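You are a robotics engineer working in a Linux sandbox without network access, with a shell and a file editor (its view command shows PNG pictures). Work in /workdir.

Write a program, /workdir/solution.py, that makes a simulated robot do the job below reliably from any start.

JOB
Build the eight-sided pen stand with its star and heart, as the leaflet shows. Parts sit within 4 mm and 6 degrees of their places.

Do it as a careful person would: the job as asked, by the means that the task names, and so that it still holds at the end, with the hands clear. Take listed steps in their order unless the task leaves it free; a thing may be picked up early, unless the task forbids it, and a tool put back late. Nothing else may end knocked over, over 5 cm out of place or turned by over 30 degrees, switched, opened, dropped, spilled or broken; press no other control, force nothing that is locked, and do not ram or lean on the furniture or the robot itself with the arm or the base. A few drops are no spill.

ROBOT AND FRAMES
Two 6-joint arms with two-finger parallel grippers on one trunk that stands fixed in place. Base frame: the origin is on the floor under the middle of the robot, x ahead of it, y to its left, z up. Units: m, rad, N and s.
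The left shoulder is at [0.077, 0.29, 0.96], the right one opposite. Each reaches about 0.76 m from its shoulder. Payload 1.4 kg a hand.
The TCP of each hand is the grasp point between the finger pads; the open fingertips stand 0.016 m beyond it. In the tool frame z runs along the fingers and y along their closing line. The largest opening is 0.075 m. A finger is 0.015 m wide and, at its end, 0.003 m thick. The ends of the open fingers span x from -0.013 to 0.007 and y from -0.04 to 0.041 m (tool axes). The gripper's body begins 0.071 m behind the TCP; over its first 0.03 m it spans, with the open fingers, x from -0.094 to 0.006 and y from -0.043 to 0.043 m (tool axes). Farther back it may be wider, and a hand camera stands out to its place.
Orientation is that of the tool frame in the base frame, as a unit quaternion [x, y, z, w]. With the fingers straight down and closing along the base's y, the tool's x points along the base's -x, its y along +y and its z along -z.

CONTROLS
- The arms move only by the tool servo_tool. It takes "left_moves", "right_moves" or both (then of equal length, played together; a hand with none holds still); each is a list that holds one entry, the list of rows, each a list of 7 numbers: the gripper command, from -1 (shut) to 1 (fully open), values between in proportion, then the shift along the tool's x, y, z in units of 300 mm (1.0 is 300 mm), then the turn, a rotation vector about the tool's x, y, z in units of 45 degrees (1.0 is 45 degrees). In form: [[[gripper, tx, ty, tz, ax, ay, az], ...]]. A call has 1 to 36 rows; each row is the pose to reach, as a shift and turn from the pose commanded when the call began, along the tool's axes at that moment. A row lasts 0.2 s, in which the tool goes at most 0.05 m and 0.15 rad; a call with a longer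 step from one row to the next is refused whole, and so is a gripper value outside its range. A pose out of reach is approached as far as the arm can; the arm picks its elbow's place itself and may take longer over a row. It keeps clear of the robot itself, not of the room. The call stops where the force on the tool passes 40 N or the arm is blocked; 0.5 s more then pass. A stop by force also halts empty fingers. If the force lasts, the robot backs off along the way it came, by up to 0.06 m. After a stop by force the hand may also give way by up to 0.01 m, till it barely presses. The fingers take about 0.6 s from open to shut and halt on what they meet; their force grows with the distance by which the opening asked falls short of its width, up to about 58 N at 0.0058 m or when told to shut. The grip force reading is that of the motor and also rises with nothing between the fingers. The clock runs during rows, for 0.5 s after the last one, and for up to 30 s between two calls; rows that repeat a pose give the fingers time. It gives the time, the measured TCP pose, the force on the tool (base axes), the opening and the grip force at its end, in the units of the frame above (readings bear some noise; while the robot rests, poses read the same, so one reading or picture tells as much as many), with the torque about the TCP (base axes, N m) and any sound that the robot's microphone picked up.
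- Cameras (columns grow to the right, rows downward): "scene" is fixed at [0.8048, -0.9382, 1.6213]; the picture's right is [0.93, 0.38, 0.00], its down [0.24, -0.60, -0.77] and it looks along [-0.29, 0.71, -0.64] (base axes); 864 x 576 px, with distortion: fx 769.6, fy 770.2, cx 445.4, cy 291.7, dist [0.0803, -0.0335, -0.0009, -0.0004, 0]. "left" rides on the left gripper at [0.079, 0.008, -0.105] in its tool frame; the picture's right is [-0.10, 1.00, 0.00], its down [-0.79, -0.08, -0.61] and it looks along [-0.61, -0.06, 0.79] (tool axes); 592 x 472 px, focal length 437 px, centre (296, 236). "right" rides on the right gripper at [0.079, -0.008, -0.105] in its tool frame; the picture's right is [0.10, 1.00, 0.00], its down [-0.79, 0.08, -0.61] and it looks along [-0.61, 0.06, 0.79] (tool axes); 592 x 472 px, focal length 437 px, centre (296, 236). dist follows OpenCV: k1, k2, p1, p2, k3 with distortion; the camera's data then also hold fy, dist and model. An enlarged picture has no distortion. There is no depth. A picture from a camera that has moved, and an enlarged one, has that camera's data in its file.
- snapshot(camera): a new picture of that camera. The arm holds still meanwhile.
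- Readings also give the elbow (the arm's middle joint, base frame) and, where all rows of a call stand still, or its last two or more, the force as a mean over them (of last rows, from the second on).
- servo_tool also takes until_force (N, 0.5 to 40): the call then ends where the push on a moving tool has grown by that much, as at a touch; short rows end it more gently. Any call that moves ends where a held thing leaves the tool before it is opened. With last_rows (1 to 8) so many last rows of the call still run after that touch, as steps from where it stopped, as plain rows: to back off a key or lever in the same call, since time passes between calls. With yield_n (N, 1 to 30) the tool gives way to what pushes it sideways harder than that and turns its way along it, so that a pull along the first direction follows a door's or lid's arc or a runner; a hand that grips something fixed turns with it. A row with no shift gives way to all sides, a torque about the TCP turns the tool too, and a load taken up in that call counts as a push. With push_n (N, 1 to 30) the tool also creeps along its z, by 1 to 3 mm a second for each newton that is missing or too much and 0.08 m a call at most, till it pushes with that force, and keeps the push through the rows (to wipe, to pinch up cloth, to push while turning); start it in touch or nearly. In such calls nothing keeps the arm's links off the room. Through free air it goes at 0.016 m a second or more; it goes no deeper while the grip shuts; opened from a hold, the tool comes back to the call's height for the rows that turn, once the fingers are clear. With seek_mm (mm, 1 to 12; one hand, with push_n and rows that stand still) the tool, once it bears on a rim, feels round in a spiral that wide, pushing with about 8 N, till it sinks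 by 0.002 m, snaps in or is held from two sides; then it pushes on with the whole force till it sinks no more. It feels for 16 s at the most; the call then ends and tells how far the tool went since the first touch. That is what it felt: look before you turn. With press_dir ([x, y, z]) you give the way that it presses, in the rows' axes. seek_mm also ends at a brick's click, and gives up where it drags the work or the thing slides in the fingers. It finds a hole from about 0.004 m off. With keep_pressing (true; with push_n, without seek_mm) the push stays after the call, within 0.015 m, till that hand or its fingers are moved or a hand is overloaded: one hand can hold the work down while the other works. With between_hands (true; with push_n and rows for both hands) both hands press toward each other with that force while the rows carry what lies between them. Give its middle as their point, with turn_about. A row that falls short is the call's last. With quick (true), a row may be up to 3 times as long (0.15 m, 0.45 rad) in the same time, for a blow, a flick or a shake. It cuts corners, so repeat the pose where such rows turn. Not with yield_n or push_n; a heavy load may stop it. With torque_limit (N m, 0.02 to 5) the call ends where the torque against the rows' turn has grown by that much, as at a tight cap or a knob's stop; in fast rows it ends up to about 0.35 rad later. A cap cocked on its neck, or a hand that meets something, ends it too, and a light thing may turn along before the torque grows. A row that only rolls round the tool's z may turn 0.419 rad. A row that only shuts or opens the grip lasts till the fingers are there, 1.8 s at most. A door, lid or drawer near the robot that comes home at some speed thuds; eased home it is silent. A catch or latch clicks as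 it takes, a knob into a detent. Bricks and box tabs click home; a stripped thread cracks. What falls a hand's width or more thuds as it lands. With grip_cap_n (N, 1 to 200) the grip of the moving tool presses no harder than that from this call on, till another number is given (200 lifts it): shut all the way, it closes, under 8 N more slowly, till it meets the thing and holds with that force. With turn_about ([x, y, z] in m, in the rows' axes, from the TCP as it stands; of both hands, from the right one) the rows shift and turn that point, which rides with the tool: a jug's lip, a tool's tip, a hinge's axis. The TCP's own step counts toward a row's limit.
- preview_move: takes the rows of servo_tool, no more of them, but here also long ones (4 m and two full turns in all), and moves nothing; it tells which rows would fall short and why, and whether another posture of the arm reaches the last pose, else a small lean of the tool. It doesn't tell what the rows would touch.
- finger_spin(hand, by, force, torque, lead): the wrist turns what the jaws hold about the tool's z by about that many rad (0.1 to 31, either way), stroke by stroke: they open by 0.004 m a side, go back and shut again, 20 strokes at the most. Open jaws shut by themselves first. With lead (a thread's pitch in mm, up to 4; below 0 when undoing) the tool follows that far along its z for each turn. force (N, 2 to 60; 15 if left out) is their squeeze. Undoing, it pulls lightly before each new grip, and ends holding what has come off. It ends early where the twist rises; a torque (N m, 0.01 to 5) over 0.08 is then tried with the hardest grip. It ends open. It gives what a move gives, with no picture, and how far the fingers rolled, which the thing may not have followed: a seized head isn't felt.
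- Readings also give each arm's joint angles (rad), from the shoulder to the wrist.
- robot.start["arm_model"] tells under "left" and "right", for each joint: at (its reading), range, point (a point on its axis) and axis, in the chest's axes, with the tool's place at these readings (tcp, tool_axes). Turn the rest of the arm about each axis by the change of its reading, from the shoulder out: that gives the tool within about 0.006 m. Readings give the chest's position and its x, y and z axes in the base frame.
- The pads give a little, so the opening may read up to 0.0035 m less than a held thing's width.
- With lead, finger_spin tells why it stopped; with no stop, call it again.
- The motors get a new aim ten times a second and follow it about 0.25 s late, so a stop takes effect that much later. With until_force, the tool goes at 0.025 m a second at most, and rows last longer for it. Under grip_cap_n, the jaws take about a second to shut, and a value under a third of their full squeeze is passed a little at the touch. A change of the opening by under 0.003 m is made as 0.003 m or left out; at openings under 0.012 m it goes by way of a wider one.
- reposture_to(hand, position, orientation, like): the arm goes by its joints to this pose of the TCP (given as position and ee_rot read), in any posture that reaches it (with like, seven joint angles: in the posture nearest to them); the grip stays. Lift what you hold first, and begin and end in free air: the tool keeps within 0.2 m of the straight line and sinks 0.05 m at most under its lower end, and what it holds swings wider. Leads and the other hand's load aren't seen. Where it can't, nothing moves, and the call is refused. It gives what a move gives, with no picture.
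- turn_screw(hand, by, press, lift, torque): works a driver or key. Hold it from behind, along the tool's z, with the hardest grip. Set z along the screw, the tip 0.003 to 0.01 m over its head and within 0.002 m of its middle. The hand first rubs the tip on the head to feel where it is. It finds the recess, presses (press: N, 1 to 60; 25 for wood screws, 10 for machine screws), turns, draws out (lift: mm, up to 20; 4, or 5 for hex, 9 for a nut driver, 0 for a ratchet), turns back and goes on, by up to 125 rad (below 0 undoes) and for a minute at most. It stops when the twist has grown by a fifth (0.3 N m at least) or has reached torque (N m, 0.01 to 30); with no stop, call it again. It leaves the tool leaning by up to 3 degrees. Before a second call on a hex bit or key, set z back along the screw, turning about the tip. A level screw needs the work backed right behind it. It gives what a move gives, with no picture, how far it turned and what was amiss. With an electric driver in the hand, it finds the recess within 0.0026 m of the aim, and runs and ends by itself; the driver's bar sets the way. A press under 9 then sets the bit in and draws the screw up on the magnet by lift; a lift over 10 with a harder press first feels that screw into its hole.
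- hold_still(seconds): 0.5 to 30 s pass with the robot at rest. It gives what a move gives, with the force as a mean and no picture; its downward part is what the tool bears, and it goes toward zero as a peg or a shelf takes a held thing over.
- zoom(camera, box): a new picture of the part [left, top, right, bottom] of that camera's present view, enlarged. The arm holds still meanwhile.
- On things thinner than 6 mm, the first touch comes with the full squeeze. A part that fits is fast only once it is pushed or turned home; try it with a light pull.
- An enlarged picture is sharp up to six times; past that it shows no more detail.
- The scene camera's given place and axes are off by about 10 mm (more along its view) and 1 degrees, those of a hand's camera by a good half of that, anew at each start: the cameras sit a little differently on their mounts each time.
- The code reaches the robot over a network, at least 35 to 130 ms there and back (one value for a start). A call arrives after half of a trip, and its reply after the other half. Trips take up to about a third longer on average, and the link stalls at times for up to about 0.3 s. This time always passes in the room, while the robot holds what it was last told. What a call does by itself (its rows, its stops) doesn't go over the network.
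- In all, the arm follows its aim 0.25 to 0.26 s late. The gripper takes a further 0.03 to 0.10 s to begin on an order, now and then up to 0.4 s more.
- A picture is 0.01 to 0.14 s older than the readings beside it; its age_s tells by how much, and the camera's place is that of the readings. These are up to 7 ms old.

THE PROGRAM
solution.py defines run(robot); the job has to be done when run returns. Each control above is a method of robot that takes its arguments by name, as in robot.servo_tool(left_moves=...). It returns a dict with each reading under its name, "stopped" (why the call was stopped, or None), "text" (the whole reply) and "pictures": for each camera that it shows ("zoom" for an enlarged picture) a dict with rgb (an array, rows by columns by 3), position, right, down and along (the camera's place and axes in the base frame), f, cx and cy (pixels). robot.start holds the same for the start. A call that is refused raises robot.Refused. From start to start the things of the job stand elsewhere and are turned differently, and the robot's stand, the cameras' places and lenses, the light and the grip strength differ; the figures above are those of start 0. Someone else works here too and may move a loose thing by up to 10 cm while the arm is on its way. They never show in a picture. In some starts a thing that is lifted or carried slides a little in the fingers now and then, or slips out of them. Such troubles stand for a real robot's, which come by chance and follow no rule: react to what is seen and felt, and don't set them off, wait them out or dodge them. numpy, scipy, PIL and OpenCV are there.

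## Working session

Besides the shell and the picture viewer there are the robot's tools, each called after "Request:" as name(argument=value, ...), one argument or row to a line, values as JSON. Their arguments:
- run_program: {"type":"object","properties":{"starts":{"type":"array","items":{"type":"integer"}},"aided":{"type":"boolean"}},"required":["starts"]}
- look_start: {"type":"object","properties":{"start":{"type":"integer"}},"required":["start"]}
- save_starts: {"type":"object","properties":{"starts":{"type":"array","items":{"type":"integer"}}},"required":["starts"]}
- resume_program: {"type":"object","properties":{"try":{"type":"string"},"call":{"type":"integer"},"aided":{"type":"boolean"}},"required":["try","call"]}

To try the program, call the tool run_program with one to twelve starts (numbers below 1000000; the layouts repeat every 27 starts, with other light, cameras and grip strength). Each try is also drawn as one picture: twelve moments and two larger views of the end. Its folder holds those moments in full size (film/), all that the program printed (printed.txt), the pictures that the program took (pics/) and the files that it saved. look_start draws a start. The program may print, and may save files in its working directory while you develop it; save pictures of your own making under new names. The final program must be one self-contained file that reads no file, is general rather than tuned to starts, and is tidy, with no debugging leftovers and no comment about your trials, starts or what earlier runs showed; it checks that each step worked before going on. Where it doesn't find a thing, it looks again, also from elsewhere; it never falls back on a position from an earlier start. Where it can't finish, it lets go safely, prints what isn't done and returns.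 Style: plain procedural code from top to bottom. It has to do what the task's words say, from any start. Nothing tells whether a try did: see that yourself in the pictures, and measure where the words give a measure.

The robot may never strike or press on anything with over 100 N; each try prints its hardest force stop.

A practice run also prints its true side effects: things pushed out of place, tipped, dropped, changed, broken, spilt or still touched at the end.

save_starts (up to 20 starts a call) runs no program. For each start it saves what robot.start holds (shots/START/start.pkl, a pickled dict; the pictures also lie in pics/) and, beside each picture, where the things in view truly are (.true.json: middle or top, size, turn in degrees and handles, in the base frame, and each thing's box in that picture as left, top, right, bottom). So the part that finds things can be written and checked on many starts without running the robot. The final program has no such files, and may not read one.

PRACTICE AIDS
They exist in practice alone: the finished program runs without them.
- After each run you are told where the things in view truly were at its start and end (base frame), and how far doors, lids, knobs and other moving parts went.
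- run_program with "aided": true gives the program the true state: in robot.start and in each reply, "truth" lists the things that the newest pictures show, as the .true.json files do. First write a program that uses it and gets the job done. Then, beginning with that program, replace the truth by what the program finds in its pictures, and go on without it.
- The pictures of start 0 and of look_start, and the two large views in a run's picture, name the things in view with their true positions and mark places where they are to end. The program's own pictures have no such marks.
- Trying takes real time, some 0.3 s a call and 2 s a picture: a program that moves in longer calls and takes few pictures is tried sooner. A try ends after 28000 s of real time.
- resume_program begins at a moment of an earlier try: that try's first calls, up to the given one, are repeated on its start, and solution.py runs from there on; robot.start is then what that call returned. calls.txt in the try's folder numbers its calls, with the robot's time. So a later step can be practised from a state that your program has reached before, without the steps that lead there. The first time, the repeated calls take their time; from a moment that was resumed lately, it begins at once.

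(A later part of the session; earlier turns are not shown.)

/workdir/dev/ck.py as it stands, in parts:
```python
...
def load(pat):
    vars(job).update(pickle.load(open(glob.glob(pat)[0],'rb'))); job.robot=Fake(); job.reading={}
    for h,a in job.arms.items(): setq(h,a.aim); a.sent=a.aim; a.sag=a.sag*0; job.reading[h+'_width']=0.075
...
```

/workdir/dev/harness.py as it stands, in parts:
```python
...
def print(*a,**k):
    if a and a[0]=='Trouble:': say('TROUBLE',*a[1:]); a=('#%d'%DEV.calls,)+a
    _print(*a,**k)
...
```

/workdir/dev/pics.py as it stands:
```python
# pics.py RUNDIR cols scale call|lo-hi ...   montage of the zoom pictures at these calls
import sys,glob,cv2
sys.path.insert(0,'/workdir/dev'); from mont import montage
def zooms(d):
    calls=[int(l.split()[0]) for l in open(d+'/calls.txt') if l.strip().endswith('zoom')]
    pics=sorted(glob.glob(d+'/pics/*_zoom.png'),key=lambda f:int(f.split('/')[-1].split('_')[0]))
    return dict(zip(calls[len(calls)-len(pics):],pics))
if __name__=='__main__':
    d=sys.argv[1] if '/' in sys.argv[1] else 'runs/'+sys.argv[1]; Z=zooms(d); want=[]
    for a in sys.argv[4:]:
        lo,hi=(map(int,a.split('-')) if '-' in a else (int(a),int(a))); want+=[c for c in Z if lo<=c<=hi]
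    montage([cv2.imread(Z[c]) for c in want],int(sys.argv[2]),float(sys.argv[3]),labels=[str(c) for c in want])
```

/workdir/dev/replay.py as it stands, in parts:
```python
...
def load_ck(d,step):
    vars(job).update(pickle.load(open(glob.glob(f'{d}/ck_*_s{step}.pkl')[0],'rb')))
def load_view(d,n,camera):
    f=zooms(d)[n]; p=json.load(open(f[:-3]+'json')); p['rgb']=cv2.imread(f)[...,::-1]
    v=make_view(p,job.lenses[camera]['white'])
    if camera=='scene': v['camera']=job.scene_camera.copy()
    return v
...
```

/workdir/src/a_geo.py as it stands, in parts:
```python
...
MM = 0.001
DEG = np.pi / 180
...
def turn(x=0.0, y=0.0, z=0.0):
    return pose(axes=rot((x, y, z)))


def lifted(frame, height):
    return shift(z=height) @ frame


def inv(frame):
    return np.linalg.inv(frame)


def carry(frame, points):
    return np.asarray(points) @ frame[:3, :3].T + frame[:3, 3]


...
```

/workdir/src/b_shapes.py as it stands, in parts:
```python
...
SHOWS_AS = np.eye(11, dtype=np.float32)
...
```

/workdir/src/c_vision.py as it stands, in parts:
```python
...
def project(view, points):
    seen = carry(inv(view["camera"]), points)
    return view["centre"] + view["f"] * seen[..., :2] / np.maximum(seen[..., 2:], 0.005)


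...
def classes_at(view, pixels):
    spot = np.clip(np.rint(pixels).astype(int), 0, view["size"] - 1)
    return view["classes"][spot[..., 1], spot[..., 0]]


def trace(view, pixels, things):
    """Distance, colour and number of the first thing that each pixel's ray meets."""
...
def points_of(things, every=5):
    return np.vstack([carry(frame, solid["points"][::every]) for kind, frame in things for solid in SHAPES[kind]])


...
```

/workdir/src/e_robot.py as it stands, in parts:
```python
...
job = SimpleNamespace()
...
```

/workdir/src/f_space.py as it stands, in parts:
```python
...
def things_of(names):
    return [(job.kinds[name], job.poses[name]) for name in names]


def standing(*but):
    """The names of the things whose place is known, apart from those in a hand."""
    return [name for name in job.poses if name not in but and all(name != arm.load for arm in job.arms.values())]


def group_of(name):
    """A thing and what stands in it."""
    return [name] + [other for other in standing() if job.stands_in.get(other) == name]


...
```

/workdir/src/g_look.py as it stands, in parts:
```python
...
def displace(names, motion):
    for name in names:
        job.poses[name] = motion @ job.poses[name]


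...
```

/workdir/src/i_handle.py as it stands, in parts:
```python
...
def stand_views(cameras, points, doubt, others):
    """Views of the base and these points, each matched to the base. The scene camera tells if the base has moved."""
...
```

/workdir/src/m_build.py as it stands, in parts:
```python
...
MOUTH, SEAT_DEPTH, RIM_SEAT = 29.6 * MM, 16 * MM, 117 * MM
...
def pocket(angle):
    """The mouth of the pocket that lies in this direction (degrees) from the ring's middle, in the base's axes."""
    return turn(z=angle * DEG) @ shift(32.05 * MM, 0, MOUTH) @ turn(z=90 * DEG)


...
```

```bash
cd /workdir && sed -n 40,100p src/b_shapes.py; cat src/f_space.py | sed -n 1,60p; python3 dev/pics.py 033_start54 3 0.9 417 429 440 662 666 672
```

```text
def circle(radius, count=32, centre=(0, 0)):
    angles = (np.arange(count) + 0.5) * 2 * np.pi / count
    return np.c_[np.cos(angles), np.sin(angles)] * radius + centre


def octagon_wall(inner, outer, low, high, colour):
    slope = np.tan(22.5 * DEG)
    side = [(inner, -inner * slope), (outer, -outer * slope), (outer, outer * slope), (inner, inner * slope)]
    return [prism(side, low, high, colour, turn(z=k * 45 * DEG)) for k in range(8)]


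def base_shape():
    """The origin lies on the table, under the middle of the ring; the block lies toward -x."""
    post = [(29.3, 10.15), (34.8, 10.15), (34.8, 14.41), (31.78, 17.43), (27.9, 13.54)]
    return ([prism(box(-104, 52, -52, 52), 0, 13.6, STRIPED), prism(box(-94, -62, -42, 42), 13.6, 29.6, WOOD),
             prism(circle(29.3 / np.cos(22.5 * DEG), 8), 13.6, 29.6, WOOD),
             prism(circle(24.5, 16), 29.6, 37.8, WOOD), prism(circle(21.7, 16), 37.8, 41.4, WOOD)]
            + [prism(post, 13.6, 29.6, WOOD, turn(z=k * 45 * DEG)) for k in range(8)]
            + octagon_wall(34.8, 42, 13.6, 29.6, MAGENTA))


def stave_shape(colour, width=19.5, thick=4, length=114):
    """The origin is the middle of the foot; the faces look along y."""
    radius = width / 4
    angles = np.linspace(0, np.pi, 6)
    stick = np.r_[[(-radius, 0), (radius, 0)], np.c_[np.cos(angles), np.sin(angles)] * radius + (0, length - radius)]
    return [prism(stick + (side * radius, 0), -thick / 2, thick / 2, colour, STANDING) for side in (-1, 1)]


def star_shape():
    tips = [26.8 * np.array([np.sin(a), np.cos(a)]) for a in np.arange(5) * 72 * DEG]
    dips = [11.5 * np.array([np.sin(a), np.cos(a)]) for a in (np.arange(5) * 72 + 36) * DEG]
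    return [prism(box(-4.75, 4.75, 0, 105), -1, 1, PALE, STANDING)] + [
        prism(np.array([(0, 0), dips[k - 1], tips[k], dips[k]]) + (0, 110.2), -2.5, 2.5, YELLOW, STANDING)
        for k in range(5)]


def heart_shape():
    lobe = np.array([(0, 42), (13, 54), (18.5, 62), (19.5, 68), (17, 74.5), (10, 77), (3.5, 74.5), (0, 69)])
    return [prism(box(-4.75, 4.75, 0, 55), -1, 1, PALE, STANDING)] + [
        prism(lobe * (side, 1), -2.5, 2.5, RED, STANDING) for side in (-1, 1)]


SHAPES = dict(base=base_shape(), holder=[prism(box(-52, 52, -112, 112), 0, 20, WOOD)],
              liner=[prism(circle(28.05, 40), 0, 72, PINK)],
              rim=octagon_wall(26.5, 36, 11, 17.6, MAGENTA) + octagon_wall(36, 40, 0, 17.5, MAGENTA),
              plain=stave_shape(PALE), green=stave_shape(GREEN), stave=stave_shape(EITHER),
              star=star_shape(), heart=heart_shape())

TABLE = 0.74
HOLDER_SLOTS = [(x, y) for x in (27, -27) for y in (-92, -46, 0, 46)]
SLOUCH = turn(x=-2.7 * DEG)


def in_holder(x, y):
    return shift(x * MM, (y + 0.3) * MM, 6 * MM) @ SLOUCH


def full_holder(frame):
    return ([("holder", frame), ("star", frame @ in_holder(-30, 96)), ("heart", frame @ in_holder(30, 96))]
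            + [("stave", frame @ in_holder(*slot)) for slot in HOLDER_SLOTS])


# ---------------------------------------------------------------- keeping clear of things

HULLS = dict(
    base=[prism(box(-104, 52, -52, 52), 0, 13, 0), prism(box(-94, -62, -42, 42), 0, 29, 0),
          prism(circle(45.5, 8), 0, 29, 0), prism(circle(26, 8), 0, 41, 0)],
    holder=SHAPES["holder"], liner=[prism(circle(29, 12), 0, 72, 0)], rim=[prism(circle(43.3, 8), 0, 18, 0)],
    star=[prism(box(-5, 5, -2, 2), 0, 90, 0), prism(box(-26, 26, -2.5, 2.5), 88, 137, 0)],
    heart=[prism(box(-5, 5, -2, 2), 0, 45, 0), prism(box(-20, 20, -2.5, 2.5), 42, 77, 0)],
    **{kind: [prism(box(-10, 10, -2, 2), 0, 114, 0)] for kind in ("plain", "green", "stave")})
BLADE = [(15.5, -6), (8, -13), (0, -21), (-10, -31), (-20, -42), (-33, -60), (-44, -97)]


def hand_points(width):
    """Points on the fingers, the gripper's body, the wrist and the camera, in the tool's axes."""
    points = [(x, side * (width / MM / 2 + thick), z) for z, edge in BLADE for side in (-1, 1)
              for x in np.linspace(edge, 5.5, int(2 - edge / 16)) for thick in (0, 3 + 0.33 * (15.5 - z))]
    points += [(x, y, z) for x in np.linspace(-97, 7, 6) for y in np.linspace(-43, 43, 5) for z in (-56, -85)]
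    points += [(x, y, z) for x, y in circle(29, 8, (-44, 0)) for z in (-110, -135, -160, -190)]
    points += [(x, 0, -124) for x in (0, 20, 40, 60)]
    points += [(81 + x, y, -123 + z) for x, z in ((15, 0), (0, 15), (-15, 0), (0, -15)) for y in (-18, 0, 18)]
    return np.array(points) * MM


def hull_points(things):
    return np.vstack([carry(frame, hull["points"][::4]) for kind, frame in things for hull in HULLS[kind]])


def gaps_to(points, things):
    """How far each point is at least from the things."""
    gaps = np.full(len(points), 0.2)
    for kind, frame in things:
        for hull in HULLS[kind]:
            near = np.flatnonzero(np.linalg.norm(points - carry(frame, hull["middle"]), axis=1) < hull["radius"] + 0.05)
            planes = hull["planes"] @ inv(frame)
            gaps[near] = np.minimum(gaps[near], (points[near] @ planes[:, :3].T + planes[:, 3]).max(1))
    return gaps


def other_hand(hand):
    return "left" if hand == "right" else "right"


def things_of(names):
    return [(job.kinds[name], job.poses[name]) for name in names]


def standing(*but):
    """The names of the things whose place is known, apart from those in a hand."""
    return [name for name in job.poses if name not in but and all(name != arm.load for arm in job.arms.values())]


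def group_of(name):
    """A thing and what stands in it."""
    return [name] + [other for other in standing() if job.stands_in.get(other) == name]


def loaded_points(hand, width):
    arm = job.arms[hand]
```

View /workdir/tmp/m.png

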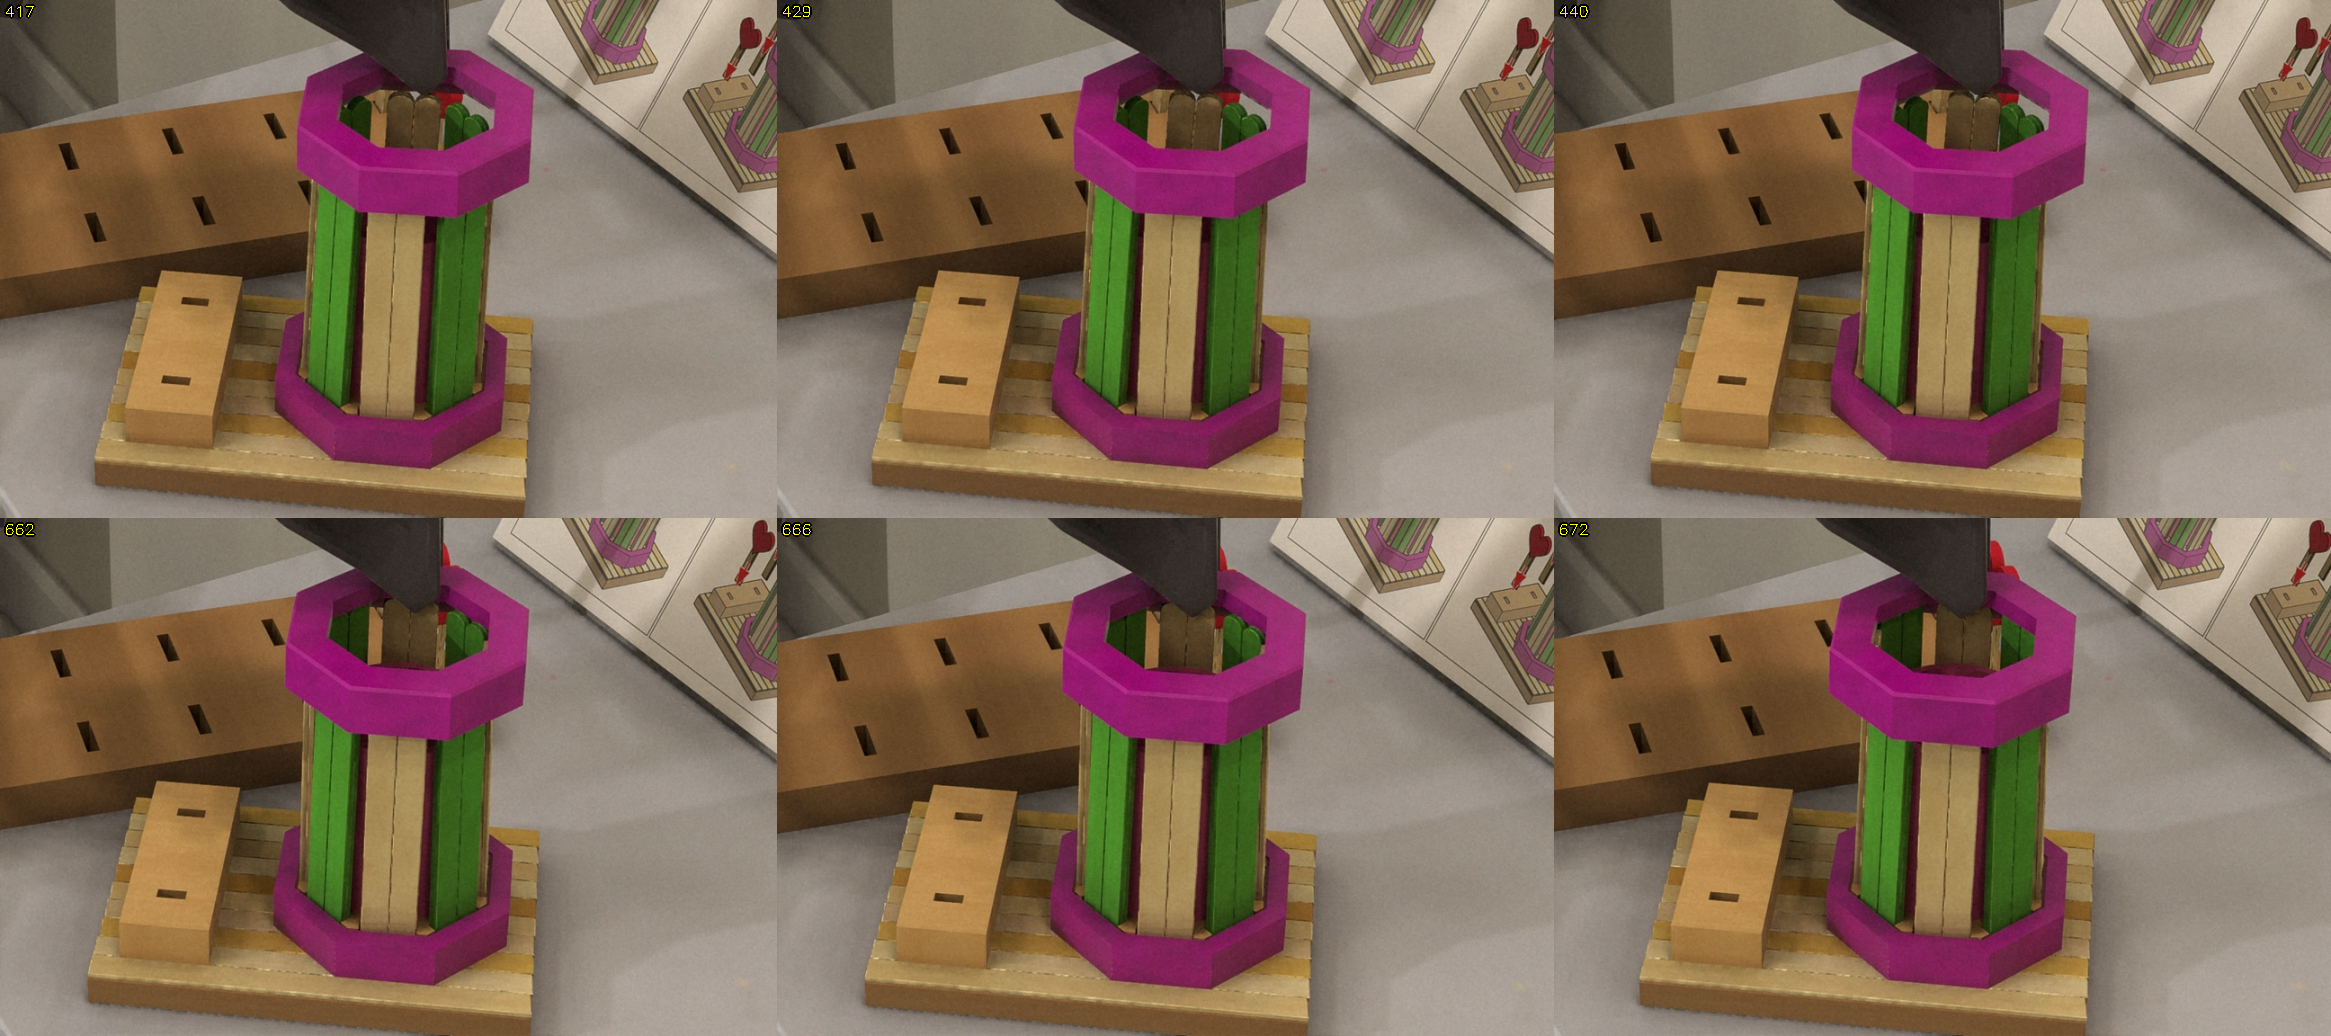

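```bash
cd /workdir && for d in runs/033_start*; do echo -n "${d#runs/} "; grep "confirm rim" $d/log.txt | cut -c1-110 | tail -1; done; awk '/===== 11/{f=1} /===== 12/{f=0} f' runs/033_start58/log.txt | grep -E "pinch|outside|TROUBLE|measure" | awk '/measure/{sub(/.* at /,"at "); if ($4+0<12) print; next} {print}' | cut -c1-110 | head -40
```

```text
033_start44 #530   confirm rim [91.4 85.5 95.3] (0.7 -0.4 -0.3 | -0.2 -0.0 -0.6) err [-0.2  0.2 -1. ]
033_start45 #450   confirm rim [90.1 90.8 90.2] (-0.1 0.1 -0.3 | -0.3 -0.1 0.4) err [-0.6  0.2 -1. ]
033_start46 #460   confirm rim [98.9 93.7 94.2] (0.3 0.0 -0.5 | -0.4 0.1 -0.1) err [-0.2  0.1 -1.2]
033_start54 #677   confirm rim [97.3 94.5 92.6] (-2.7 -0.2 -0.4 | -0.2 0.2 0.0) err [-0.1 -0.3 -1.1]
033_start55 #442   confirm rim [96.5 89.  92.5] (0.0 0.6 -0.4 | -0.3 0.0 0.4) err [ 0.3 -0.  -1.1]
033_start56 #463   confirm rim [85.2 82.8 94.5] (1.2 0.2 -0.3 | -0.3 -0.0 -0.3) err [ 0.1 -0.8 -1. ]
033_start57 #406   confirm rim [96.8 80.7 94.5] (0.7 -1.1 -0.4 | -0.1 -0.2 -1.1) err [ 0.2 -0.1 -1.1]
033_start58 #713   confirm rim [98.2 92.9 96.1] (0.4 -0.2 -0.3 | -0.2 -0.0 -1.5) err [ 0.5  0.5 -1. ]
033_start59 033_start60 #437   confirm rim [95.5 88.  91.8] (1.1 0.7 -0.5 | -0.3 -0.4 1.4) err [ 0.8  0.4 -1.2]
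033_start63 #473   confirm rim [92.6 93.1 91. ] (0.5 0.8 -0.3 | -0.0 -0.3 0.2) err [-0.6 -0.3 -1. ]
033_start66 #470   confirm rim [95.5 89.1 94.7] (1.0 0.6 -0.4 | -0.3 0.0 -0.8) err [ 0.3  0.7 -1.1]
#416   pinch rim  tilt 45 off -17 width 0.0125 (2.0 1.4 0.6 | -0.1 -0.1 0.1)
at (6.5 2.5 6.2 | 0.2 -1.6 0.0)
at (3.8 3.3 5.2 | 0.1 -1.0 -0.2)
at (0.2 0.6 1.4 | 0.0 -0.3 -0.2)
#455   outside True
at (4.4 1.2 5.8 | 0.2 -1.4 0.1)
at (0.1 -1.2 1.3 | -0.3 -0.2 -0.3)
#479   outside True
at (0.0 0.8 -0.2 | -0.1 -0.1 -0.1)
#493   outside True
#494 TROUBLE the rim does not go down on its seat
at (5.3 0.9 5.9 | 0.1 -1.4 -0.0)
at (2.8 1.1 5.8 | 0.0 -1.3 -0.2)
at (-0.6 -0.7 -0.5 | -0.1 0.1 0.1)
#535   outside True
at (4.2 1.7 5.9 | 0.2 -1.3 -0.2)
at (-0.2 0.5 0.2 | -0.1 0.2 0.1)
#560   outside True
at (3.1 1.1 5.7 | 0.2 -0.9 -0.2)
#573 TROUBLE the rim does not go down on its seat
at (4.8 2.0 5.7 | 0.3 -1.4 -0.2)
at (3.3 1.7 5.8 | -0.0 -0.9 -0.1)
at (4.0 1.1 5.6 | 0.1 -1.4 0.0)
at (-0.2 1.1 1.5 | -0.3 -0.2 0.0)
#626   outside True
at (0.6 1.3 1.1 | -0.5 -0.3 -0.1)
#640   outside True
at (0.1 0.8 0.2 | -0.1 -0.4 0.2)
#654   outside True
#655 TROUBLE the rim does not go down on its seat
at (0.5 0.8 -0.2 | -0.2 -0.1 0.0)
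#674   outside True
at (-0.1 0.6 -0.5 | -0.2 -0.0 -0.2)
#687   outside True
at (0.8 1.0 0.9 | -0.2 -0.1 -0.3)
#701   outside False
at (0.8 1.0 0.8 | -0.2 -0.1 -0.3)
at (2.2 0.5 -0.3 | -0.1 -0.4 -0.0)
at (-0.2 -0.8 -0.2 | -0.1 -0.3 -0.1)
```

```bash
cd /workdir && awk '/===== 2 /{f=1} /===== 3/{f=0} f' runs/033_start44/log.txt | grep -v "offset" | sed 's/measure.*change/m/' | cut -c1-150 | head -40
```

```text
#68 ===== 2 the liner is on 213s
#69   refit base True 0.86 (-0.0 -0.0 -0.0 | 0.0 -0.0 -0.0)
#70   refit liner True 1.00 (-0.0 -0.0 -0.0 | 0.0 0.0 -3.8)
#75   refit liner True 0.97 (0.1 0.1 -0.0 | 0.0 0.0 -2.1)
#77   pinch liner  tilt 45 off 0 width 0.0548 (0.6 0.4 1.3 | 0.1 -0.1 0.0)
#81   m (9.0 3.2 -5.0 | 5.3 -7.0 0.0) err [-3.4 -2.5 21.1] at (17.8 -0.4 37.5 | 5.0 -8.2 -1.2)
#85   m (-0.9 0.6 -0.5 | -0.3 0.4 -0.0) err [-0.1  0.3 19.9] at (1.1 0.5 21.8 | -0.1 0.3 -0.2)
#92   m (-0.7 -0.5 0.1 | -0.6 0.7 -0.0) err [-0.3  0.3 18.7] at (-0.4 0.2 19.6 | -0.7 0.6 0.1)
#99   m (-1.0 0.4 -0.5 | 0.8 -1.0 -0.0) err [ 0.2 -0.1 14.6] at (-0.8 -0.4 16.5 | 0.7 -0.9 -0.2)
#106   m (0.5 0.2 0.1 | 0.4 -0.5 -0.0) err [ 1.   0.2 14.3] at (-0.5 -0.5 15.1 | -0.1 0.1 -0.2)
#113   m (1.3 0.7 -0.6 | 0.9 -1.1 -0.0) err [-0.1 -0.8 12.6] at (-0.8 -0.4 14.5 | 0.6 -0.6 -0.1)
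#120   m (0.5 1.6 -0.4 | 1.0 -1.2 -0.0) err [-0.2  0.3 12. ] at (-0.9 -0.2 14.9 | 0.5 -0.5 -0.3)
#123 TROUBLE the liner does not go down on its seat
#123 REGROUP
#126   refit base True 0.89 (-0.1 0.0 0.0 | 0.0 -0.0 0.0)
#129   m (0.8 -0.8 -12.9 | 1.0 -0.5 -0.1) err [-0.5  0.9 -0.8] at (-2.0 -1.9 24.1 | 0.3 0.4 0.1)
#133   m (-1.2 1.7 -0.3 | -0.1 0.3 -0.0) err [ 0.3  0.4 -0.4] at (-3.4 1.1 17.5 | -0.5 0.8 -0.1)
#137   m (0.6 -1.0 -0.3 | 0.0 0.0 -0.0) err [-0.4  0.4 -0.4] at (-1.9 -2.8 15.5 | -0.4 0.6 0.1)
#141   m (-0.4 1.0 0.0 | 0.1 -0.1 -0.0) err [-0.1  0.5 -0.6] at (-1.4 0.6 21.3 | 0.2 0.2 -0.1)
#145   m (-0.8 -0.3 1.0 | -0.4 0.5 -0.0) err [ 0.4 -0.2 -0.4] at (-0.0 0.8 0.5 | -0.1 0.4 -0.1)
#147   m (0.1 0.2 -0.2 | 0.0 -0.1 -0.0) err [ 0.5 -0.  -0.6] at (0.0 1.0 0.3 | -0.1 0.3 -0.1)
#151   confirm liner [83.5 90.8 96. ] (0.2 0.8 -0.1 | 0.2 0.1 -1.6) err [ 0.4  0.6 -1. ]
#152 TRUTH cali r0 a106 z30 t0
```

```bash
cd /workdir && awk '/===== 2 /{f=1} /===== 3/{f=0} f' runs/033_start44/log.txt | grep "measure\|restart" | cut -c1-50 | head -9 | tr '\n' ';'; grep -n "def best_fit" -A22 src/*.py | cut -d- -f3- ; python3 dev/pics.py 033_start58 4 0.62 454 455 492 493 686 687 700 701; cp tmp/m.png tmp/m1.png; python3 dev/pics.py 033_start44 4 0.5 80 81 84 85 128 129
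```

```text
#81   measure  [75.3 75.1 54.7] change (9.0 3.2 -5;#85   measure  [83.7 84.8 50.8] change (-0.9 0.6 -;#92   measure  [84.1 84.6 54.4] change (-0.7 -0.5 ;#99   measure  [83.3 81.1 51.7] change (-1.0 0.4 -;#106   measure  [83.2 82.3 54.5] change (0.5 0.2 0;#113   measure  [85.3 83.3 57.4] change (1.3 0.7 -;#120   measure  [86.1 81.8 54.6] change (0.5 1.6 -;#129   measure  [82.6 79.1 89.8] change (0.8 -0.8 ;#133   measure  [85.5 86.9 91.6] change (-1.2 1.7 ;src/c_vision.py:148:def best_fit(views, things, others, doubt, spread, pivot):
    """As fit; where the doubt is wide and the match poor, it is tried from places round about as well."""
    best = fit(views, things, others, reaches_for(2.5 * doubt), spread, pivot)
    if doubt < 4 * MM or best[1] > 0.9:
        return best
    to_beat = 1.15 * agreement(views, moved(best[0], things), others) + 12
    for offset in NEIGHBOURS:
        step = pose(things[0][1][:3, :3] @ offset)
        motion, share = fit(views, moved(step, things), others, reaches_for(0.02), np.maximum(spread, WIDE), step @ pivot)
        merit = agreement(views, moved(motion @ step, things), others)
        if merit > to_beat:
            best, to_beat = (motion @ step, share), merit
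    return best


def points_of(things, every=5):
    return np.vstack([carry(frame, solid["points"][::every]) for kind, frame in things for solid in SHAPES[kind]])


def middle_of(kind):
    return points_of([(kind, np.eye(4))], 1)[:, 2].max() / 2
```

View /workdir/tmp/m1.png

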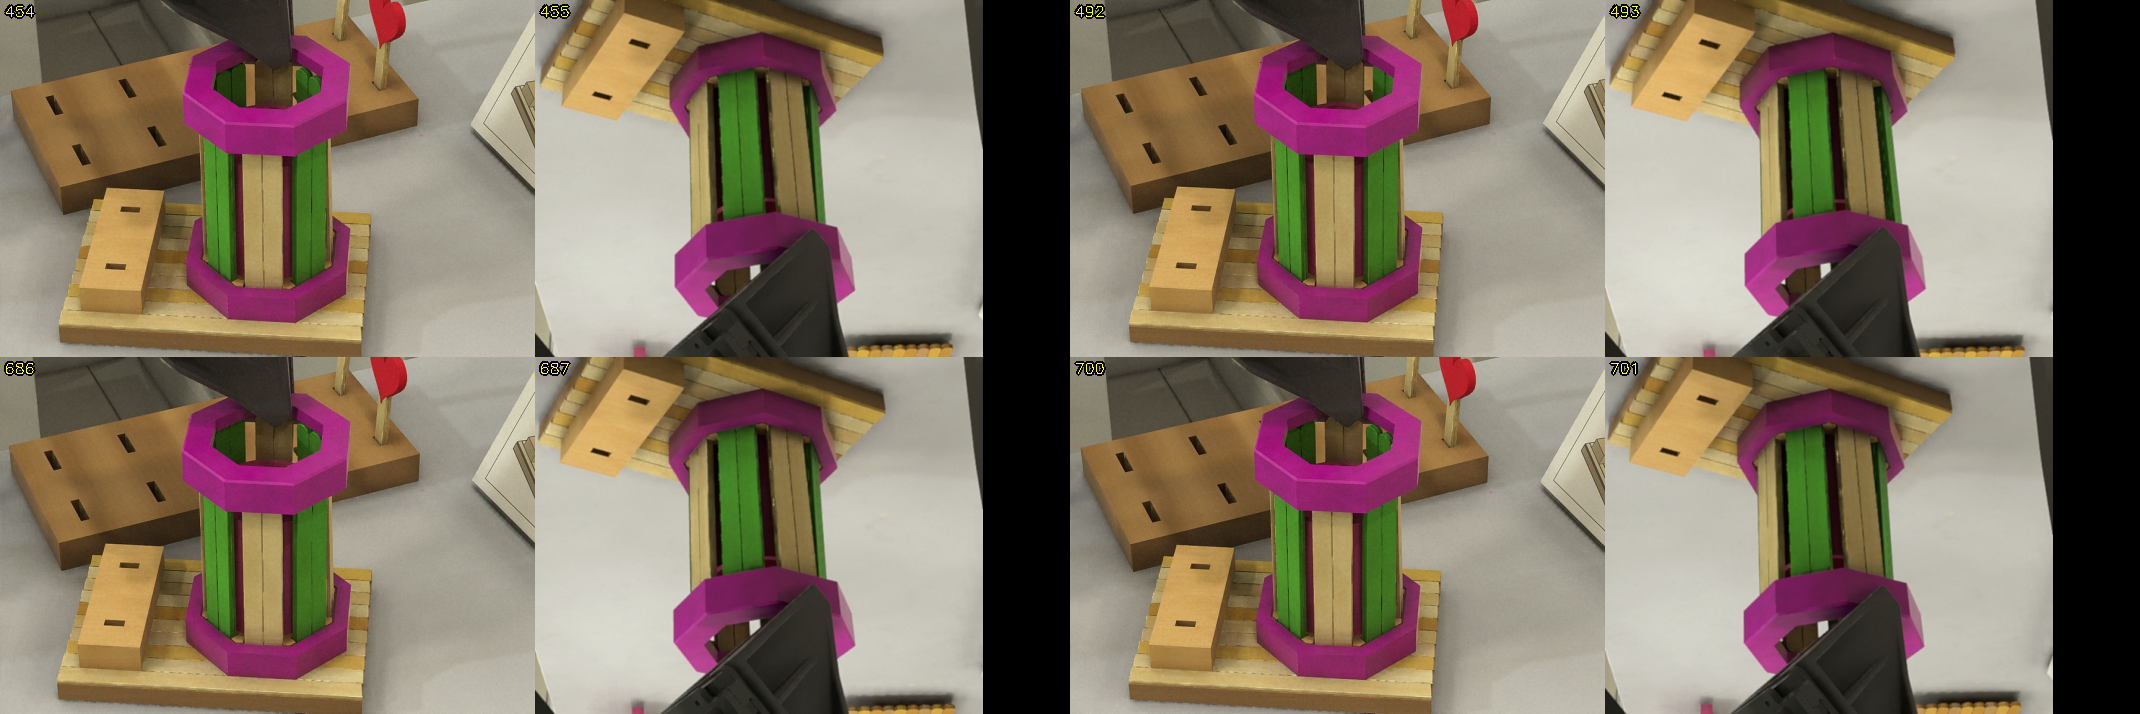

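View /workdir/tmp/m.png

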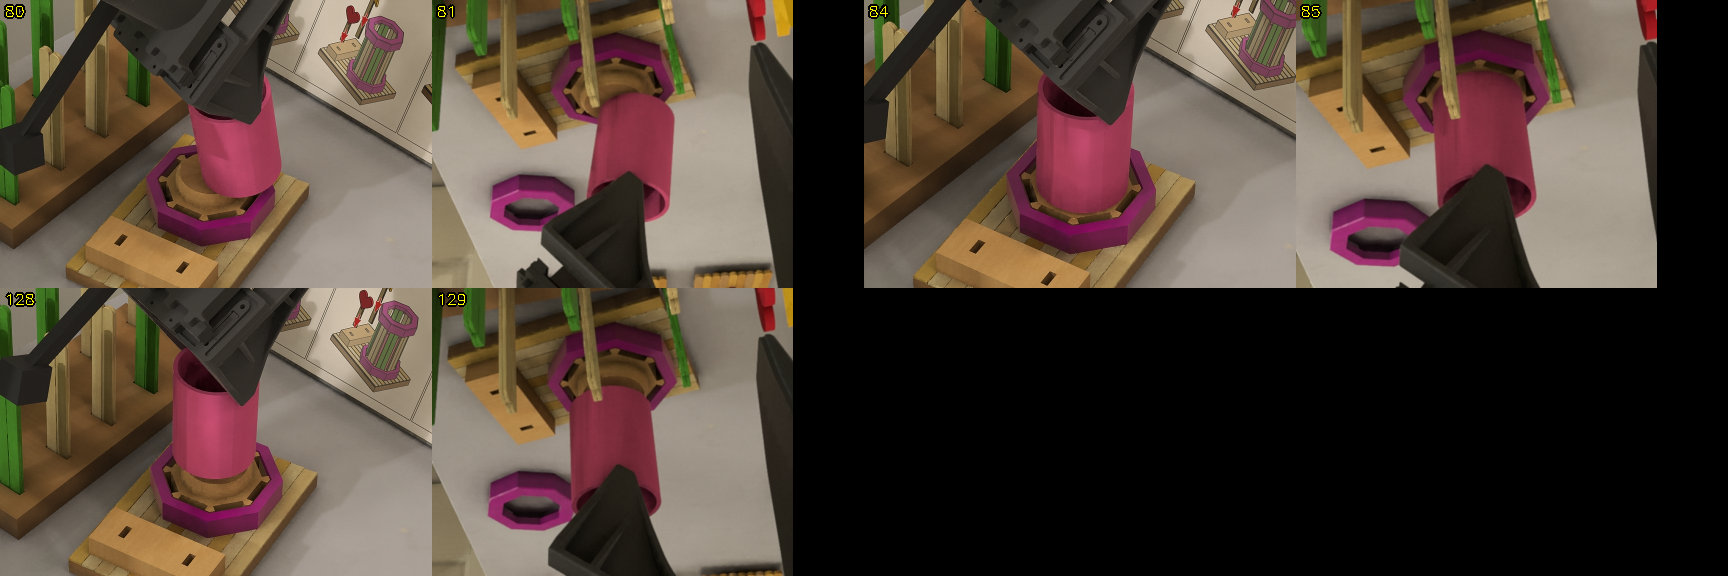

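```bash
cd /workdir && cat dev/replay.py; sed -n 1,147p src/c_vision.py; grep -l "outside True" runs/*/log.txt | tr '\n' ' '
```

```text
exec(open('dev/lib.py').read())
from pics import zooms
import re
def load_ck(d,step):
    vars(job).update(pickle.load(open(glob.glob(f'{d}/ck_*_s{step}.pkl')[0],'rb')))
def load_view(d,n,camera):
    f=zooms(d)[n]; p=json.load(open(f[:-3]+'json')); p['rgb']=cv2.imread(f)[...,::-1]
    v=make_view(p,job.lenses[camera]['white'])
    if camera=='scene': v['camera']=job.scene_camera.copy()
    return v
def pstr(F): return '(%.1f %.1f %.1f | %.1f %.1f %.1f)'%(*(F[:3,3]*1000),*(rotvec(F)/DEG))


# ---------------------------------------------------------------- matching shapes with pictures
# A view holds a picture, its colour classes and its camera. A thing is a pair (kind, pose).

NEIGHBOURS = np.array([(x, y, 0) for x in (0, -8, 8) for y in (0, -6, 6, -12, 12)]) * MM
WIDE = [6 * MM] * 3 + [1 * DEG, 6 * DEG, 1 * DEG]


def white_of(rgb):
    pixels = rgb.reshape(-1, 3).astype(np.float32)
    level = pixels.sum(1)
    return np.median(pixels[(level >= np.median(level)) & (pixels.max(1) < 252)], 0)


def make_view(picture, white):
    rgb = cv2.GaussianBlur(picture["rgb"].astype(np.float32), (0, 0), 0.7) / white
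    hue, strength, light = cv2.split(cv2.cvtColor(rgb, cv2.COLOR_RGB2HSV))
    hue = (hue + 180) % 360 - 180
    classes = np.select(
        [(light < 0.12) | ((light < 0.45) & (strength < 0.3)), strength < 0.19, hue < -80, hue < -37, hue < -12,
         hue < 14, (hue > 43) & (hue < 60) & (strength > 0.7), hue < 38, hue < 68, hue < 150],
        [DARK, OTHER, OTHER, MAGENTA, PINK, RED, YELLOW, WOOD, PALE, GREEN], OTHER).astype(np.uint8)
    left, _, right = np.linalg.svd(np.c_[picture["right"], picture["down"], picture["along"]])
    return dict(rgb=rgb, classes=classes, f=picture["f"], centre=np.array([picture["cx"], picture["cy"]]) - 0.5,
                size=np.array(classes.shape[::-1]), camera=pose(picture["position"], left @ right))


def project(view, points):
    seen = carry(inv(view["camera"]), points)
    return view["centre"] + view["f"] * seen[..., :2] / np.maximum(seen[..., 2:], 0.005)


def rays_of(view, pixels):
    flat = (pixels - view["centre"]) / view["f"]
    return unit(np.c_[flat, np.ones(len(flat))]) @ view["camera"][:3, :3].T


def within(view, pixels, margin=0):
    return ((pixels >= margin) & (pixels <= view["size"] - 1 - margin)).all(-1)


def classes_at(view, pixels):
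    spot = np.clip(np.rint(pixels).astype(int), 0, view["size"] - 1)
    return view["classes"][spot[..., 1], spot[..., 0]]


def trace(view, pixels, things):
    """Distance, colour and number of the first thing that each pixel's ray meets."""
    rays = rays_of(view, pixels)
    depth, colour, owner = np.full(len(rays), np.inf), np.full(len(rays), OTHER), np.full(len(rays), -1)
    for number, (kind, frame) in enumerate(things):
        eye, ways = carry(inv(frame), view["camera"][:3, 3]), rays @ frame[:3, :3]
        for solid in SHAPES[kind]:
            middle = solid["middle"] - eye
            near = np.flatnonzero(ways @ middle > np.sqrt(max(middle @ middle - solid["radius"] ** 2, 0)))
            slope = ways[near] @ solid["planes"][:, :3].T + 1e-12
            reach = -(solid["planes"][:, :3] @ eye + solid["planes"][:, 3]) / slope
            enter, leave = np.where(slope < 0, reach, 0).max(1), np.where(slope > 0, reach, 9).min(1)
            hit = (enter < leave) & (enter < depth[near])
            depth[near[hit]], colour[near[hit]], owner[near[hit]] = enter[hit], solid["colour"], number
    return depth, colour, owner


def outline_of(view, things, others):
    """Visible edge points of the things at which two colours meet, with those colours."""
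    points = np.vstack([carry(frame, solid["points"]) for kind, frame in things for solid in SHAPES[kind]])
    ways = np.vstack([solid["ways"] @ frame[:3, :3].T for kind, frame in things for solid in SHAPES[kind]])
    pixels = project(view, points)
    keep = within(view, pixels, 2) & (classes_at(view, pixels) != DARK)
    points, ways, pixels = points[keep], ways[keep], pixels[keep]
    normals = unit(project(view, points + 1e-4 * ways) - pixels)[:, ::-1] * [1, -1]
    distance = np.linalg.norm(points - view["camera"][:3, 3], axis=1)
    step = normals * (0.06 * MM * view["f"] / distance)[:, None]
    depth, colour, _ = (x.reshape(2, -1) for x in trace(view, np.r_[pixels - step, pixels + step], things + others))
    keep = (colour[0] != colour[1]) & (np.abs(depth.min(0) - distance) < 4.5 * MM)
    return points[keep], normals[keep], colour[0, keep], colour[1, keep]


def find_edges(view, outline, reach):
    """Looks across each edge point for the change between its two colours. Gives offsets and weights."""
    points, normals, before, after = outline
    step = max(0.5, reach / 20)
    gap = max(2, round(2 / step))
    count = int(reach / step) + 3 * gap
    offsets = np.arange(-count, count + 1) * step
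    spots = (project(view, points)[:, None] + offsets[None, :, None] * normals[:, None]).astype(np.float32)
    seen = classes_at(view, spots)
    first, second = SHOWS_AS[before[:, None], seen], SHOWS_AS[after[:, None], seen]
    lit = seen != DARK
    first, second = (np.where((before == OTHER)[:, None], np.maximum(first, 0.6 * lit * (second == 0)), first),
                     np.where((after == OTHER)[:, None], np.maximum(second, 0.6 * lit * (first == 0)), second))
    fits = (np.roll(first, gap, 1) + np.roll(first, 2 * gap, 1)) * (np.roll(second, -gap, 1) + np.roll(second, -2 * gap, 1)) / 4
    colours = cv2.remap(view["rgb"], spots[..., 0], spots[..., 1], cv2.INTER_LINEAR, borderMode=cv2.BORDER_REPLICATE)
    slope = np.linalg.norm(np.roll(colours, -2, 1) - np.roll(colours, 2, 1), axis=2)
    peak = (slope >= np.roll(slope, 1, 1)) & (slope > np.roll(slope, -1, 1)) & (np.abs(offsets) <= reach)
    score = peak * fits * np.minimum(slope / 0.15, 1) * np.sqrt(slope) * np.exp(-0.7 * (offsets / reach) ** 2)
    rows, best = np.arange(len(points)), np.clip(score.argmax(1), 1, len(offsets) - 2)
    a, b, c = slope[rows, best - 1], slope[rows, best], slope[rows, best + 1]
    found = offsets[best] + step * np.clip(0.5 * (a - c) / np.minimum(a - 2 * b + c, -1e-6), -1, 1)
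    return found, (score[rows, best] > 0) * fits[rows, best] * np.minimum(b / 0.1, 1)


def fit(views, things, others, reaches, spread, pivot=None):
    """Moves the things as one body till their edges match the views.

    Reaches are the search widths of the rounds, in m; spread is how far the pivot, or else the first thing, may be off
    (three shifts, three turns, in its own axes). Gives the motion and the share of edge points that match.
    """
    origin, change = things[0][1] if pivot is None else pivot, np.zeros(6)
    shares = []
    for reach in reaches:
        here = origin @ pose(change[:3], rot(change[3:]))
        slopes, errors, weights, widths = [np.zeros((0, 6))], [[]], [[]], [[]]
        for view in views:
            outline = outline_of(view, moved(here @ inv(origin), things), others)
            points, normals = outline[:2]
            if len(points) < 4:
                continue
            pixels = project(view, points)
            scale = view["f"] / np.linalg.norm(points - view["camera"][:3, 3], axis=1).mean()
            found, weight = find_edges(view, outline, max(reach * scale, 1.5))
            nudges = [origin @ pose(x[:3], rot(x[3:])) @ inv(here) for x in change + 1e-5 * np.eye(6)]
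            slopes.append(np.array([((project(view, carry(nudge, points)) - pixels) * normals).sum(1)
                                    for nudge in nudges]).T / (1e-5 * scale))
            errors.append(found / scale)
            weights.append(weight)
            widths.append(np.full(len(points), max(reach / 4, 0.4 / scale)))
        slopes, errors, weights, widths = (np.concatenate(x) for x in (slopes, errors, weights, widths))
        if (weights > 0).sum() < 8:
            return np.eye(4), 0.0
        step, stiffness = np.zeros(6), 1 / np.square(spread)
        for softness in (4, 2, 1, 1, 1, 1):
            trust = weights / (1 + ((errors - slopes @ step) / (softness * widths)) ** 2) ** 2 / (3 * widths) ** 2
            step = np.linalg.solve(slopes.T * trust @ slopes + np.diag(stiffness), slopes.T @ (trust * errors) - stiffness * change)
        change += step
        shares.append(np.mean((weights > 0.1) & (np.abs(errors - slopes @ step) < 2.5 * widths)))
    return origin @ pose(change[:3], rot(change[3:])) @ inv(origin), max(shares[-3:])


def agreement(views, things, others):
    """How many edge points of the things match the views, less half of those that don't."""
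    matches = [find_edges(view, outline, max(MM * view["f"] / distance_to(view, things), 1.5))[1] > 0.1
               for view in views for outline in [outline_of(view, things, others)] if len(outline[0])]
    return sum(match.sum() - 0.5 * (~match).sum() for match in matches)


runs/033_start58/log.txt 
```

```bash
cd /workdir && cat > tmp/o.py <<'EOF'
exec(open('dev/replay.py').read())
import sys
from multiprocessing import Pool
def one(d):
    out=[]
    if not glob.glob(d+'/ck_*_s12.pkl'): return out
    dump=pickle.load(open(d+'/dump.pkl','rb'))
    for l in open(d+'/log.txt'):
        if ' outside ' not in l: continue
        n=int(l.split()[0][1:]); load_ck(d,11)
        base0=job.poses['base'].copy()
        e=[x for x in dump if x['n']<n][-1]; rim=e['result'][0]@e['args'][0][0][1]
        newbase=[f for k,f in e['args'][1] if k=='base'][0]; displace(group_of('base'),newbase@inv(base0))
        job.arms['right'].load='rim'
        globals()['look']=lambda camera,*a:load_view(d,n-(camera=='scene'),camera)
        views = stand_views(["scene", "left"], points_of([("rim", rim)]), 2 * MM, things_of(standing("base")) + [("rim", rim)])
        top = np.array([(x, 0, z) for x in range(-6, 7, 2) for z in range(100, 111, 2)]) * MM
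        inside = [(("plain", "green")[k % 2], job.poses["base"] @ lifted(pocket(45 * k), -SEAT_DEPTH)) for k in range(8)]
        res=[]
        for kind, frame in inside:
            leaning, votes = frame @ turn(x=5 * DEG), []
            others = [("rim", rim)] + things_of(["liner"]) + [stave for stave in inside if stave[1] is not frame]
            for view in views:
                pixels = project(view, np.r_[carry(frame, top), carry(leaning, top)])
                against, towards = (SHOWS_AS[trace(view, pixels, [(kind, guess)] + others)[1], classes_at(view, pixels)] for guess in (frame, leaning))
                votes.append('%.0f'%(towards - against).sum())
            res.append('/'.join(votes))
        out.append('%s %d %s %s'%(d[-7:],n,l.split()[-1],' '.join(res)))
    return out
for o in Pool(6).map(one,sorted(glob.glob('runs/033_start*'))): print('\n'.join(o))
EOF
python3 tmp/o.py; grep -n "SHOWS_AS" -B2 -A8 src/b_shapes.py | head -30
```

```text
start44 518 False 1 2 -3 0 12 -11 -29 -34
start45 441 False -0 0 0 -2 -42 -8 -13 -42
start46 448 False 0/0 -15/-23 -11/-50 -11/-53 16/-42 -18/0 -45/-4 -38/0
start54 665 False -14 -18 -10 -16 9 -31 -46 -35
start55 436 False -42/0 -15/-37 -8/-45 -13/-53 6/-35 -30/0 -44/-7 -28/0
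start56 451 False -1 -7 0 0 -42 -31 -36 -36
start57 400 False 4/0 -12/-37 -8/-46 -16/-52 0/-37 -16/0 -44/-7 -36/0
start58 455 True 17/0 -14/-36 -4/-45 -17/-50 0/-36 -26/0 -41/-9 -34/0
start58 479 True 17/0 -13/-42 -4/-38 -21/-40 0/-31 -25/0 -46/-9 -37/0
start58 493 True 17/0 -13/-32 -4/-43 -24/-58 0/-37 -26/0 -48/-12 -39/0
start58 535 True 17/0 -8/-42 -7/-45 -16/-58 0/-38 -32/0 -53/-10 -39/0
start58 560 True 17/0 -13/-35 -5/-42 -21/-51 0/-36 -26/0 -48/-13 -40/0
start58 626 True 17/0 -9/-35 -4/-41 -14/-51 0/-29 -24/0 -38/-9 -36/0
start58 640 True 14/0 -18/-35 -5/-38 -21/-51 1/-36 -19/0 -36/-11 -36/0
start58 654 True 17/0 -11/-36 -5/-42 -21/-51 0/-37 -24/0 -46/-11 -35/0
start58 674 True 15/0 -12/-36 -5/-47 -18/-59 0/-38 -24/0 -48/-11 -40/0
start58 687 True 17/0 -13/-33 -5/-46 -19/-58 0/-34 -31/0 -48/-11 -40/0
start58 701 False 9/0 -17/-36 -9/-43 -19/-52 2/-36 -18/0 -41/-12 -33/0

start60 431 False -32 -11 -3 0 0 -14 -13 -25
start63 461 False 0 -15 -7 -7 17 -30 -35 -32
start66 458 False -10 -7 0 -3 -12 -11 -21 -19
4-
5-OTHER, DARK, MAGENTA, PINK, RED, WOOD, PALE, YELLOW, GREEN, STRIPED, EITHER = range(11)
6:SHOWS_AS = np.eye(11, dtype=np.float32)
7:SHOWS_AS[STRIPED, [WOOD, PALE, YELLOW]] = SHOWS_AS[EITHER, [PALE, GREEN]] = 1
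8:SHOWS_AS[WOOD, PALE] = SHOWS_AS[PALE, WOOD] = 0.4
9:SHOWS_AS[MAGENTA, PINK] = 0.6
10:SHOWS_AS[PINK, MAGENTA] = SHOWS_AS[PINK, RED] = 0.2
11-STANDING = turn(x=90 * DEG)
12-
13-
14-def prism(outline, low, high, colour, frame=np.eye(4)):
15-    """A convex solid: its bounding planes, and points along its edges with their directions."""
16-    outline = np.asarray(outline, float) * MM
17-    low, high = low * MM, high * MM
18-    sides = np.roll(outline, -1, 0) - outline
```

```bash
cd /workdir && grep -H "TRUTH.*eiri" runs/*/log.txt | grep -E "st r3[5-9]" | cut -c1-230 | head
```

```text
runs/023_start12/log.txt:#453 TRUTH cali r0 a-6 z30 t0, eiri r2 a93 z117 t0, plst r31 a0 z14 t0, grst r31 a45 z14 t0, plst r31 a-89 z14 t1, grst r31 a-45 z14 t1, plst r32 a91 z14 t0, grst r31 a-135 z14 t1, plst r37 a178 z14 t13, g
runs/023_start12/log.txt:#480 TRUTH cali r1 a165 z30 t0, eiri r2 a93 z117 t0, cast r84 a164 z13 t1, plst r31 a0 z14 t0, grst r31 a45 z14 t0, plst r30 a-91 z14 t1, grst r31 a-45 z14 t1, plst r32 a91 z14 t0, grst r31 a-135 z14 t1, p
runs/023_start12/log.txt:#524 TRUTH cali r1 a165 z30 t0, eiri r2 a93 z117 t0, cast r81 a163 z14 t1, cahe r82 a-163 z14 t0, plst r31 a0 z14 t0, grst r31 a45 z14 t0, plst r30 a-91 z14 t1, grst r31 a-45 z14 t1, plst r32 a91 z14 t0, g
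runs/023_start12/log.txt:#530 TRUTH cali r1 a165 z30 t0, eiri r2 a93 z117 t0, cast r81 a163 z14 t1, cahe r82 a-163 z14 t0, plst r31 a0 z14 t0, grst r31 a45 z14 t0, plst r30 a-91 z14 t1, grst r31 a-45 z14 t1, plst r32 a91 z14 t0, g
```

```bash
cd /workdir && awk '/===== 11/{f=1} /===== 12/{f=0} f' runs/023_start12/log.txt | grep -E "measure|confirm" | cut -c1-40 | tail -4; ls runs/023_start12/*.pkl | tr '\n' ' ' | sed 's/runs.023_start12.//g'; python3 dev/pics.py 023_start12 4 0.5 440-453
```

```text
#441   measure  [85.7 80.2 82.1] change 
#445   measure  [87.  78.4 86.8] change 
#447   measure  [87.  78.3 88. ] change 
#451   confirm rim [86.5 80.7 89.2] (1.2
ck_0_s0.pkl ck_112_s3.pkl ck_139_s4.pkl ck_167_s5.pkl ck_217_s6.pkl ck_246_s7.pkl ck_289_s8.pkl ck_317_s9.pkl ck_389_s10.pkl ck_38_s1.pkl ck_417_s11.pkl ck_453_s12.pkl ck_480_s13.pkl ck_524_s14.pkl ck_84_s2.pkl log.pkl 
```

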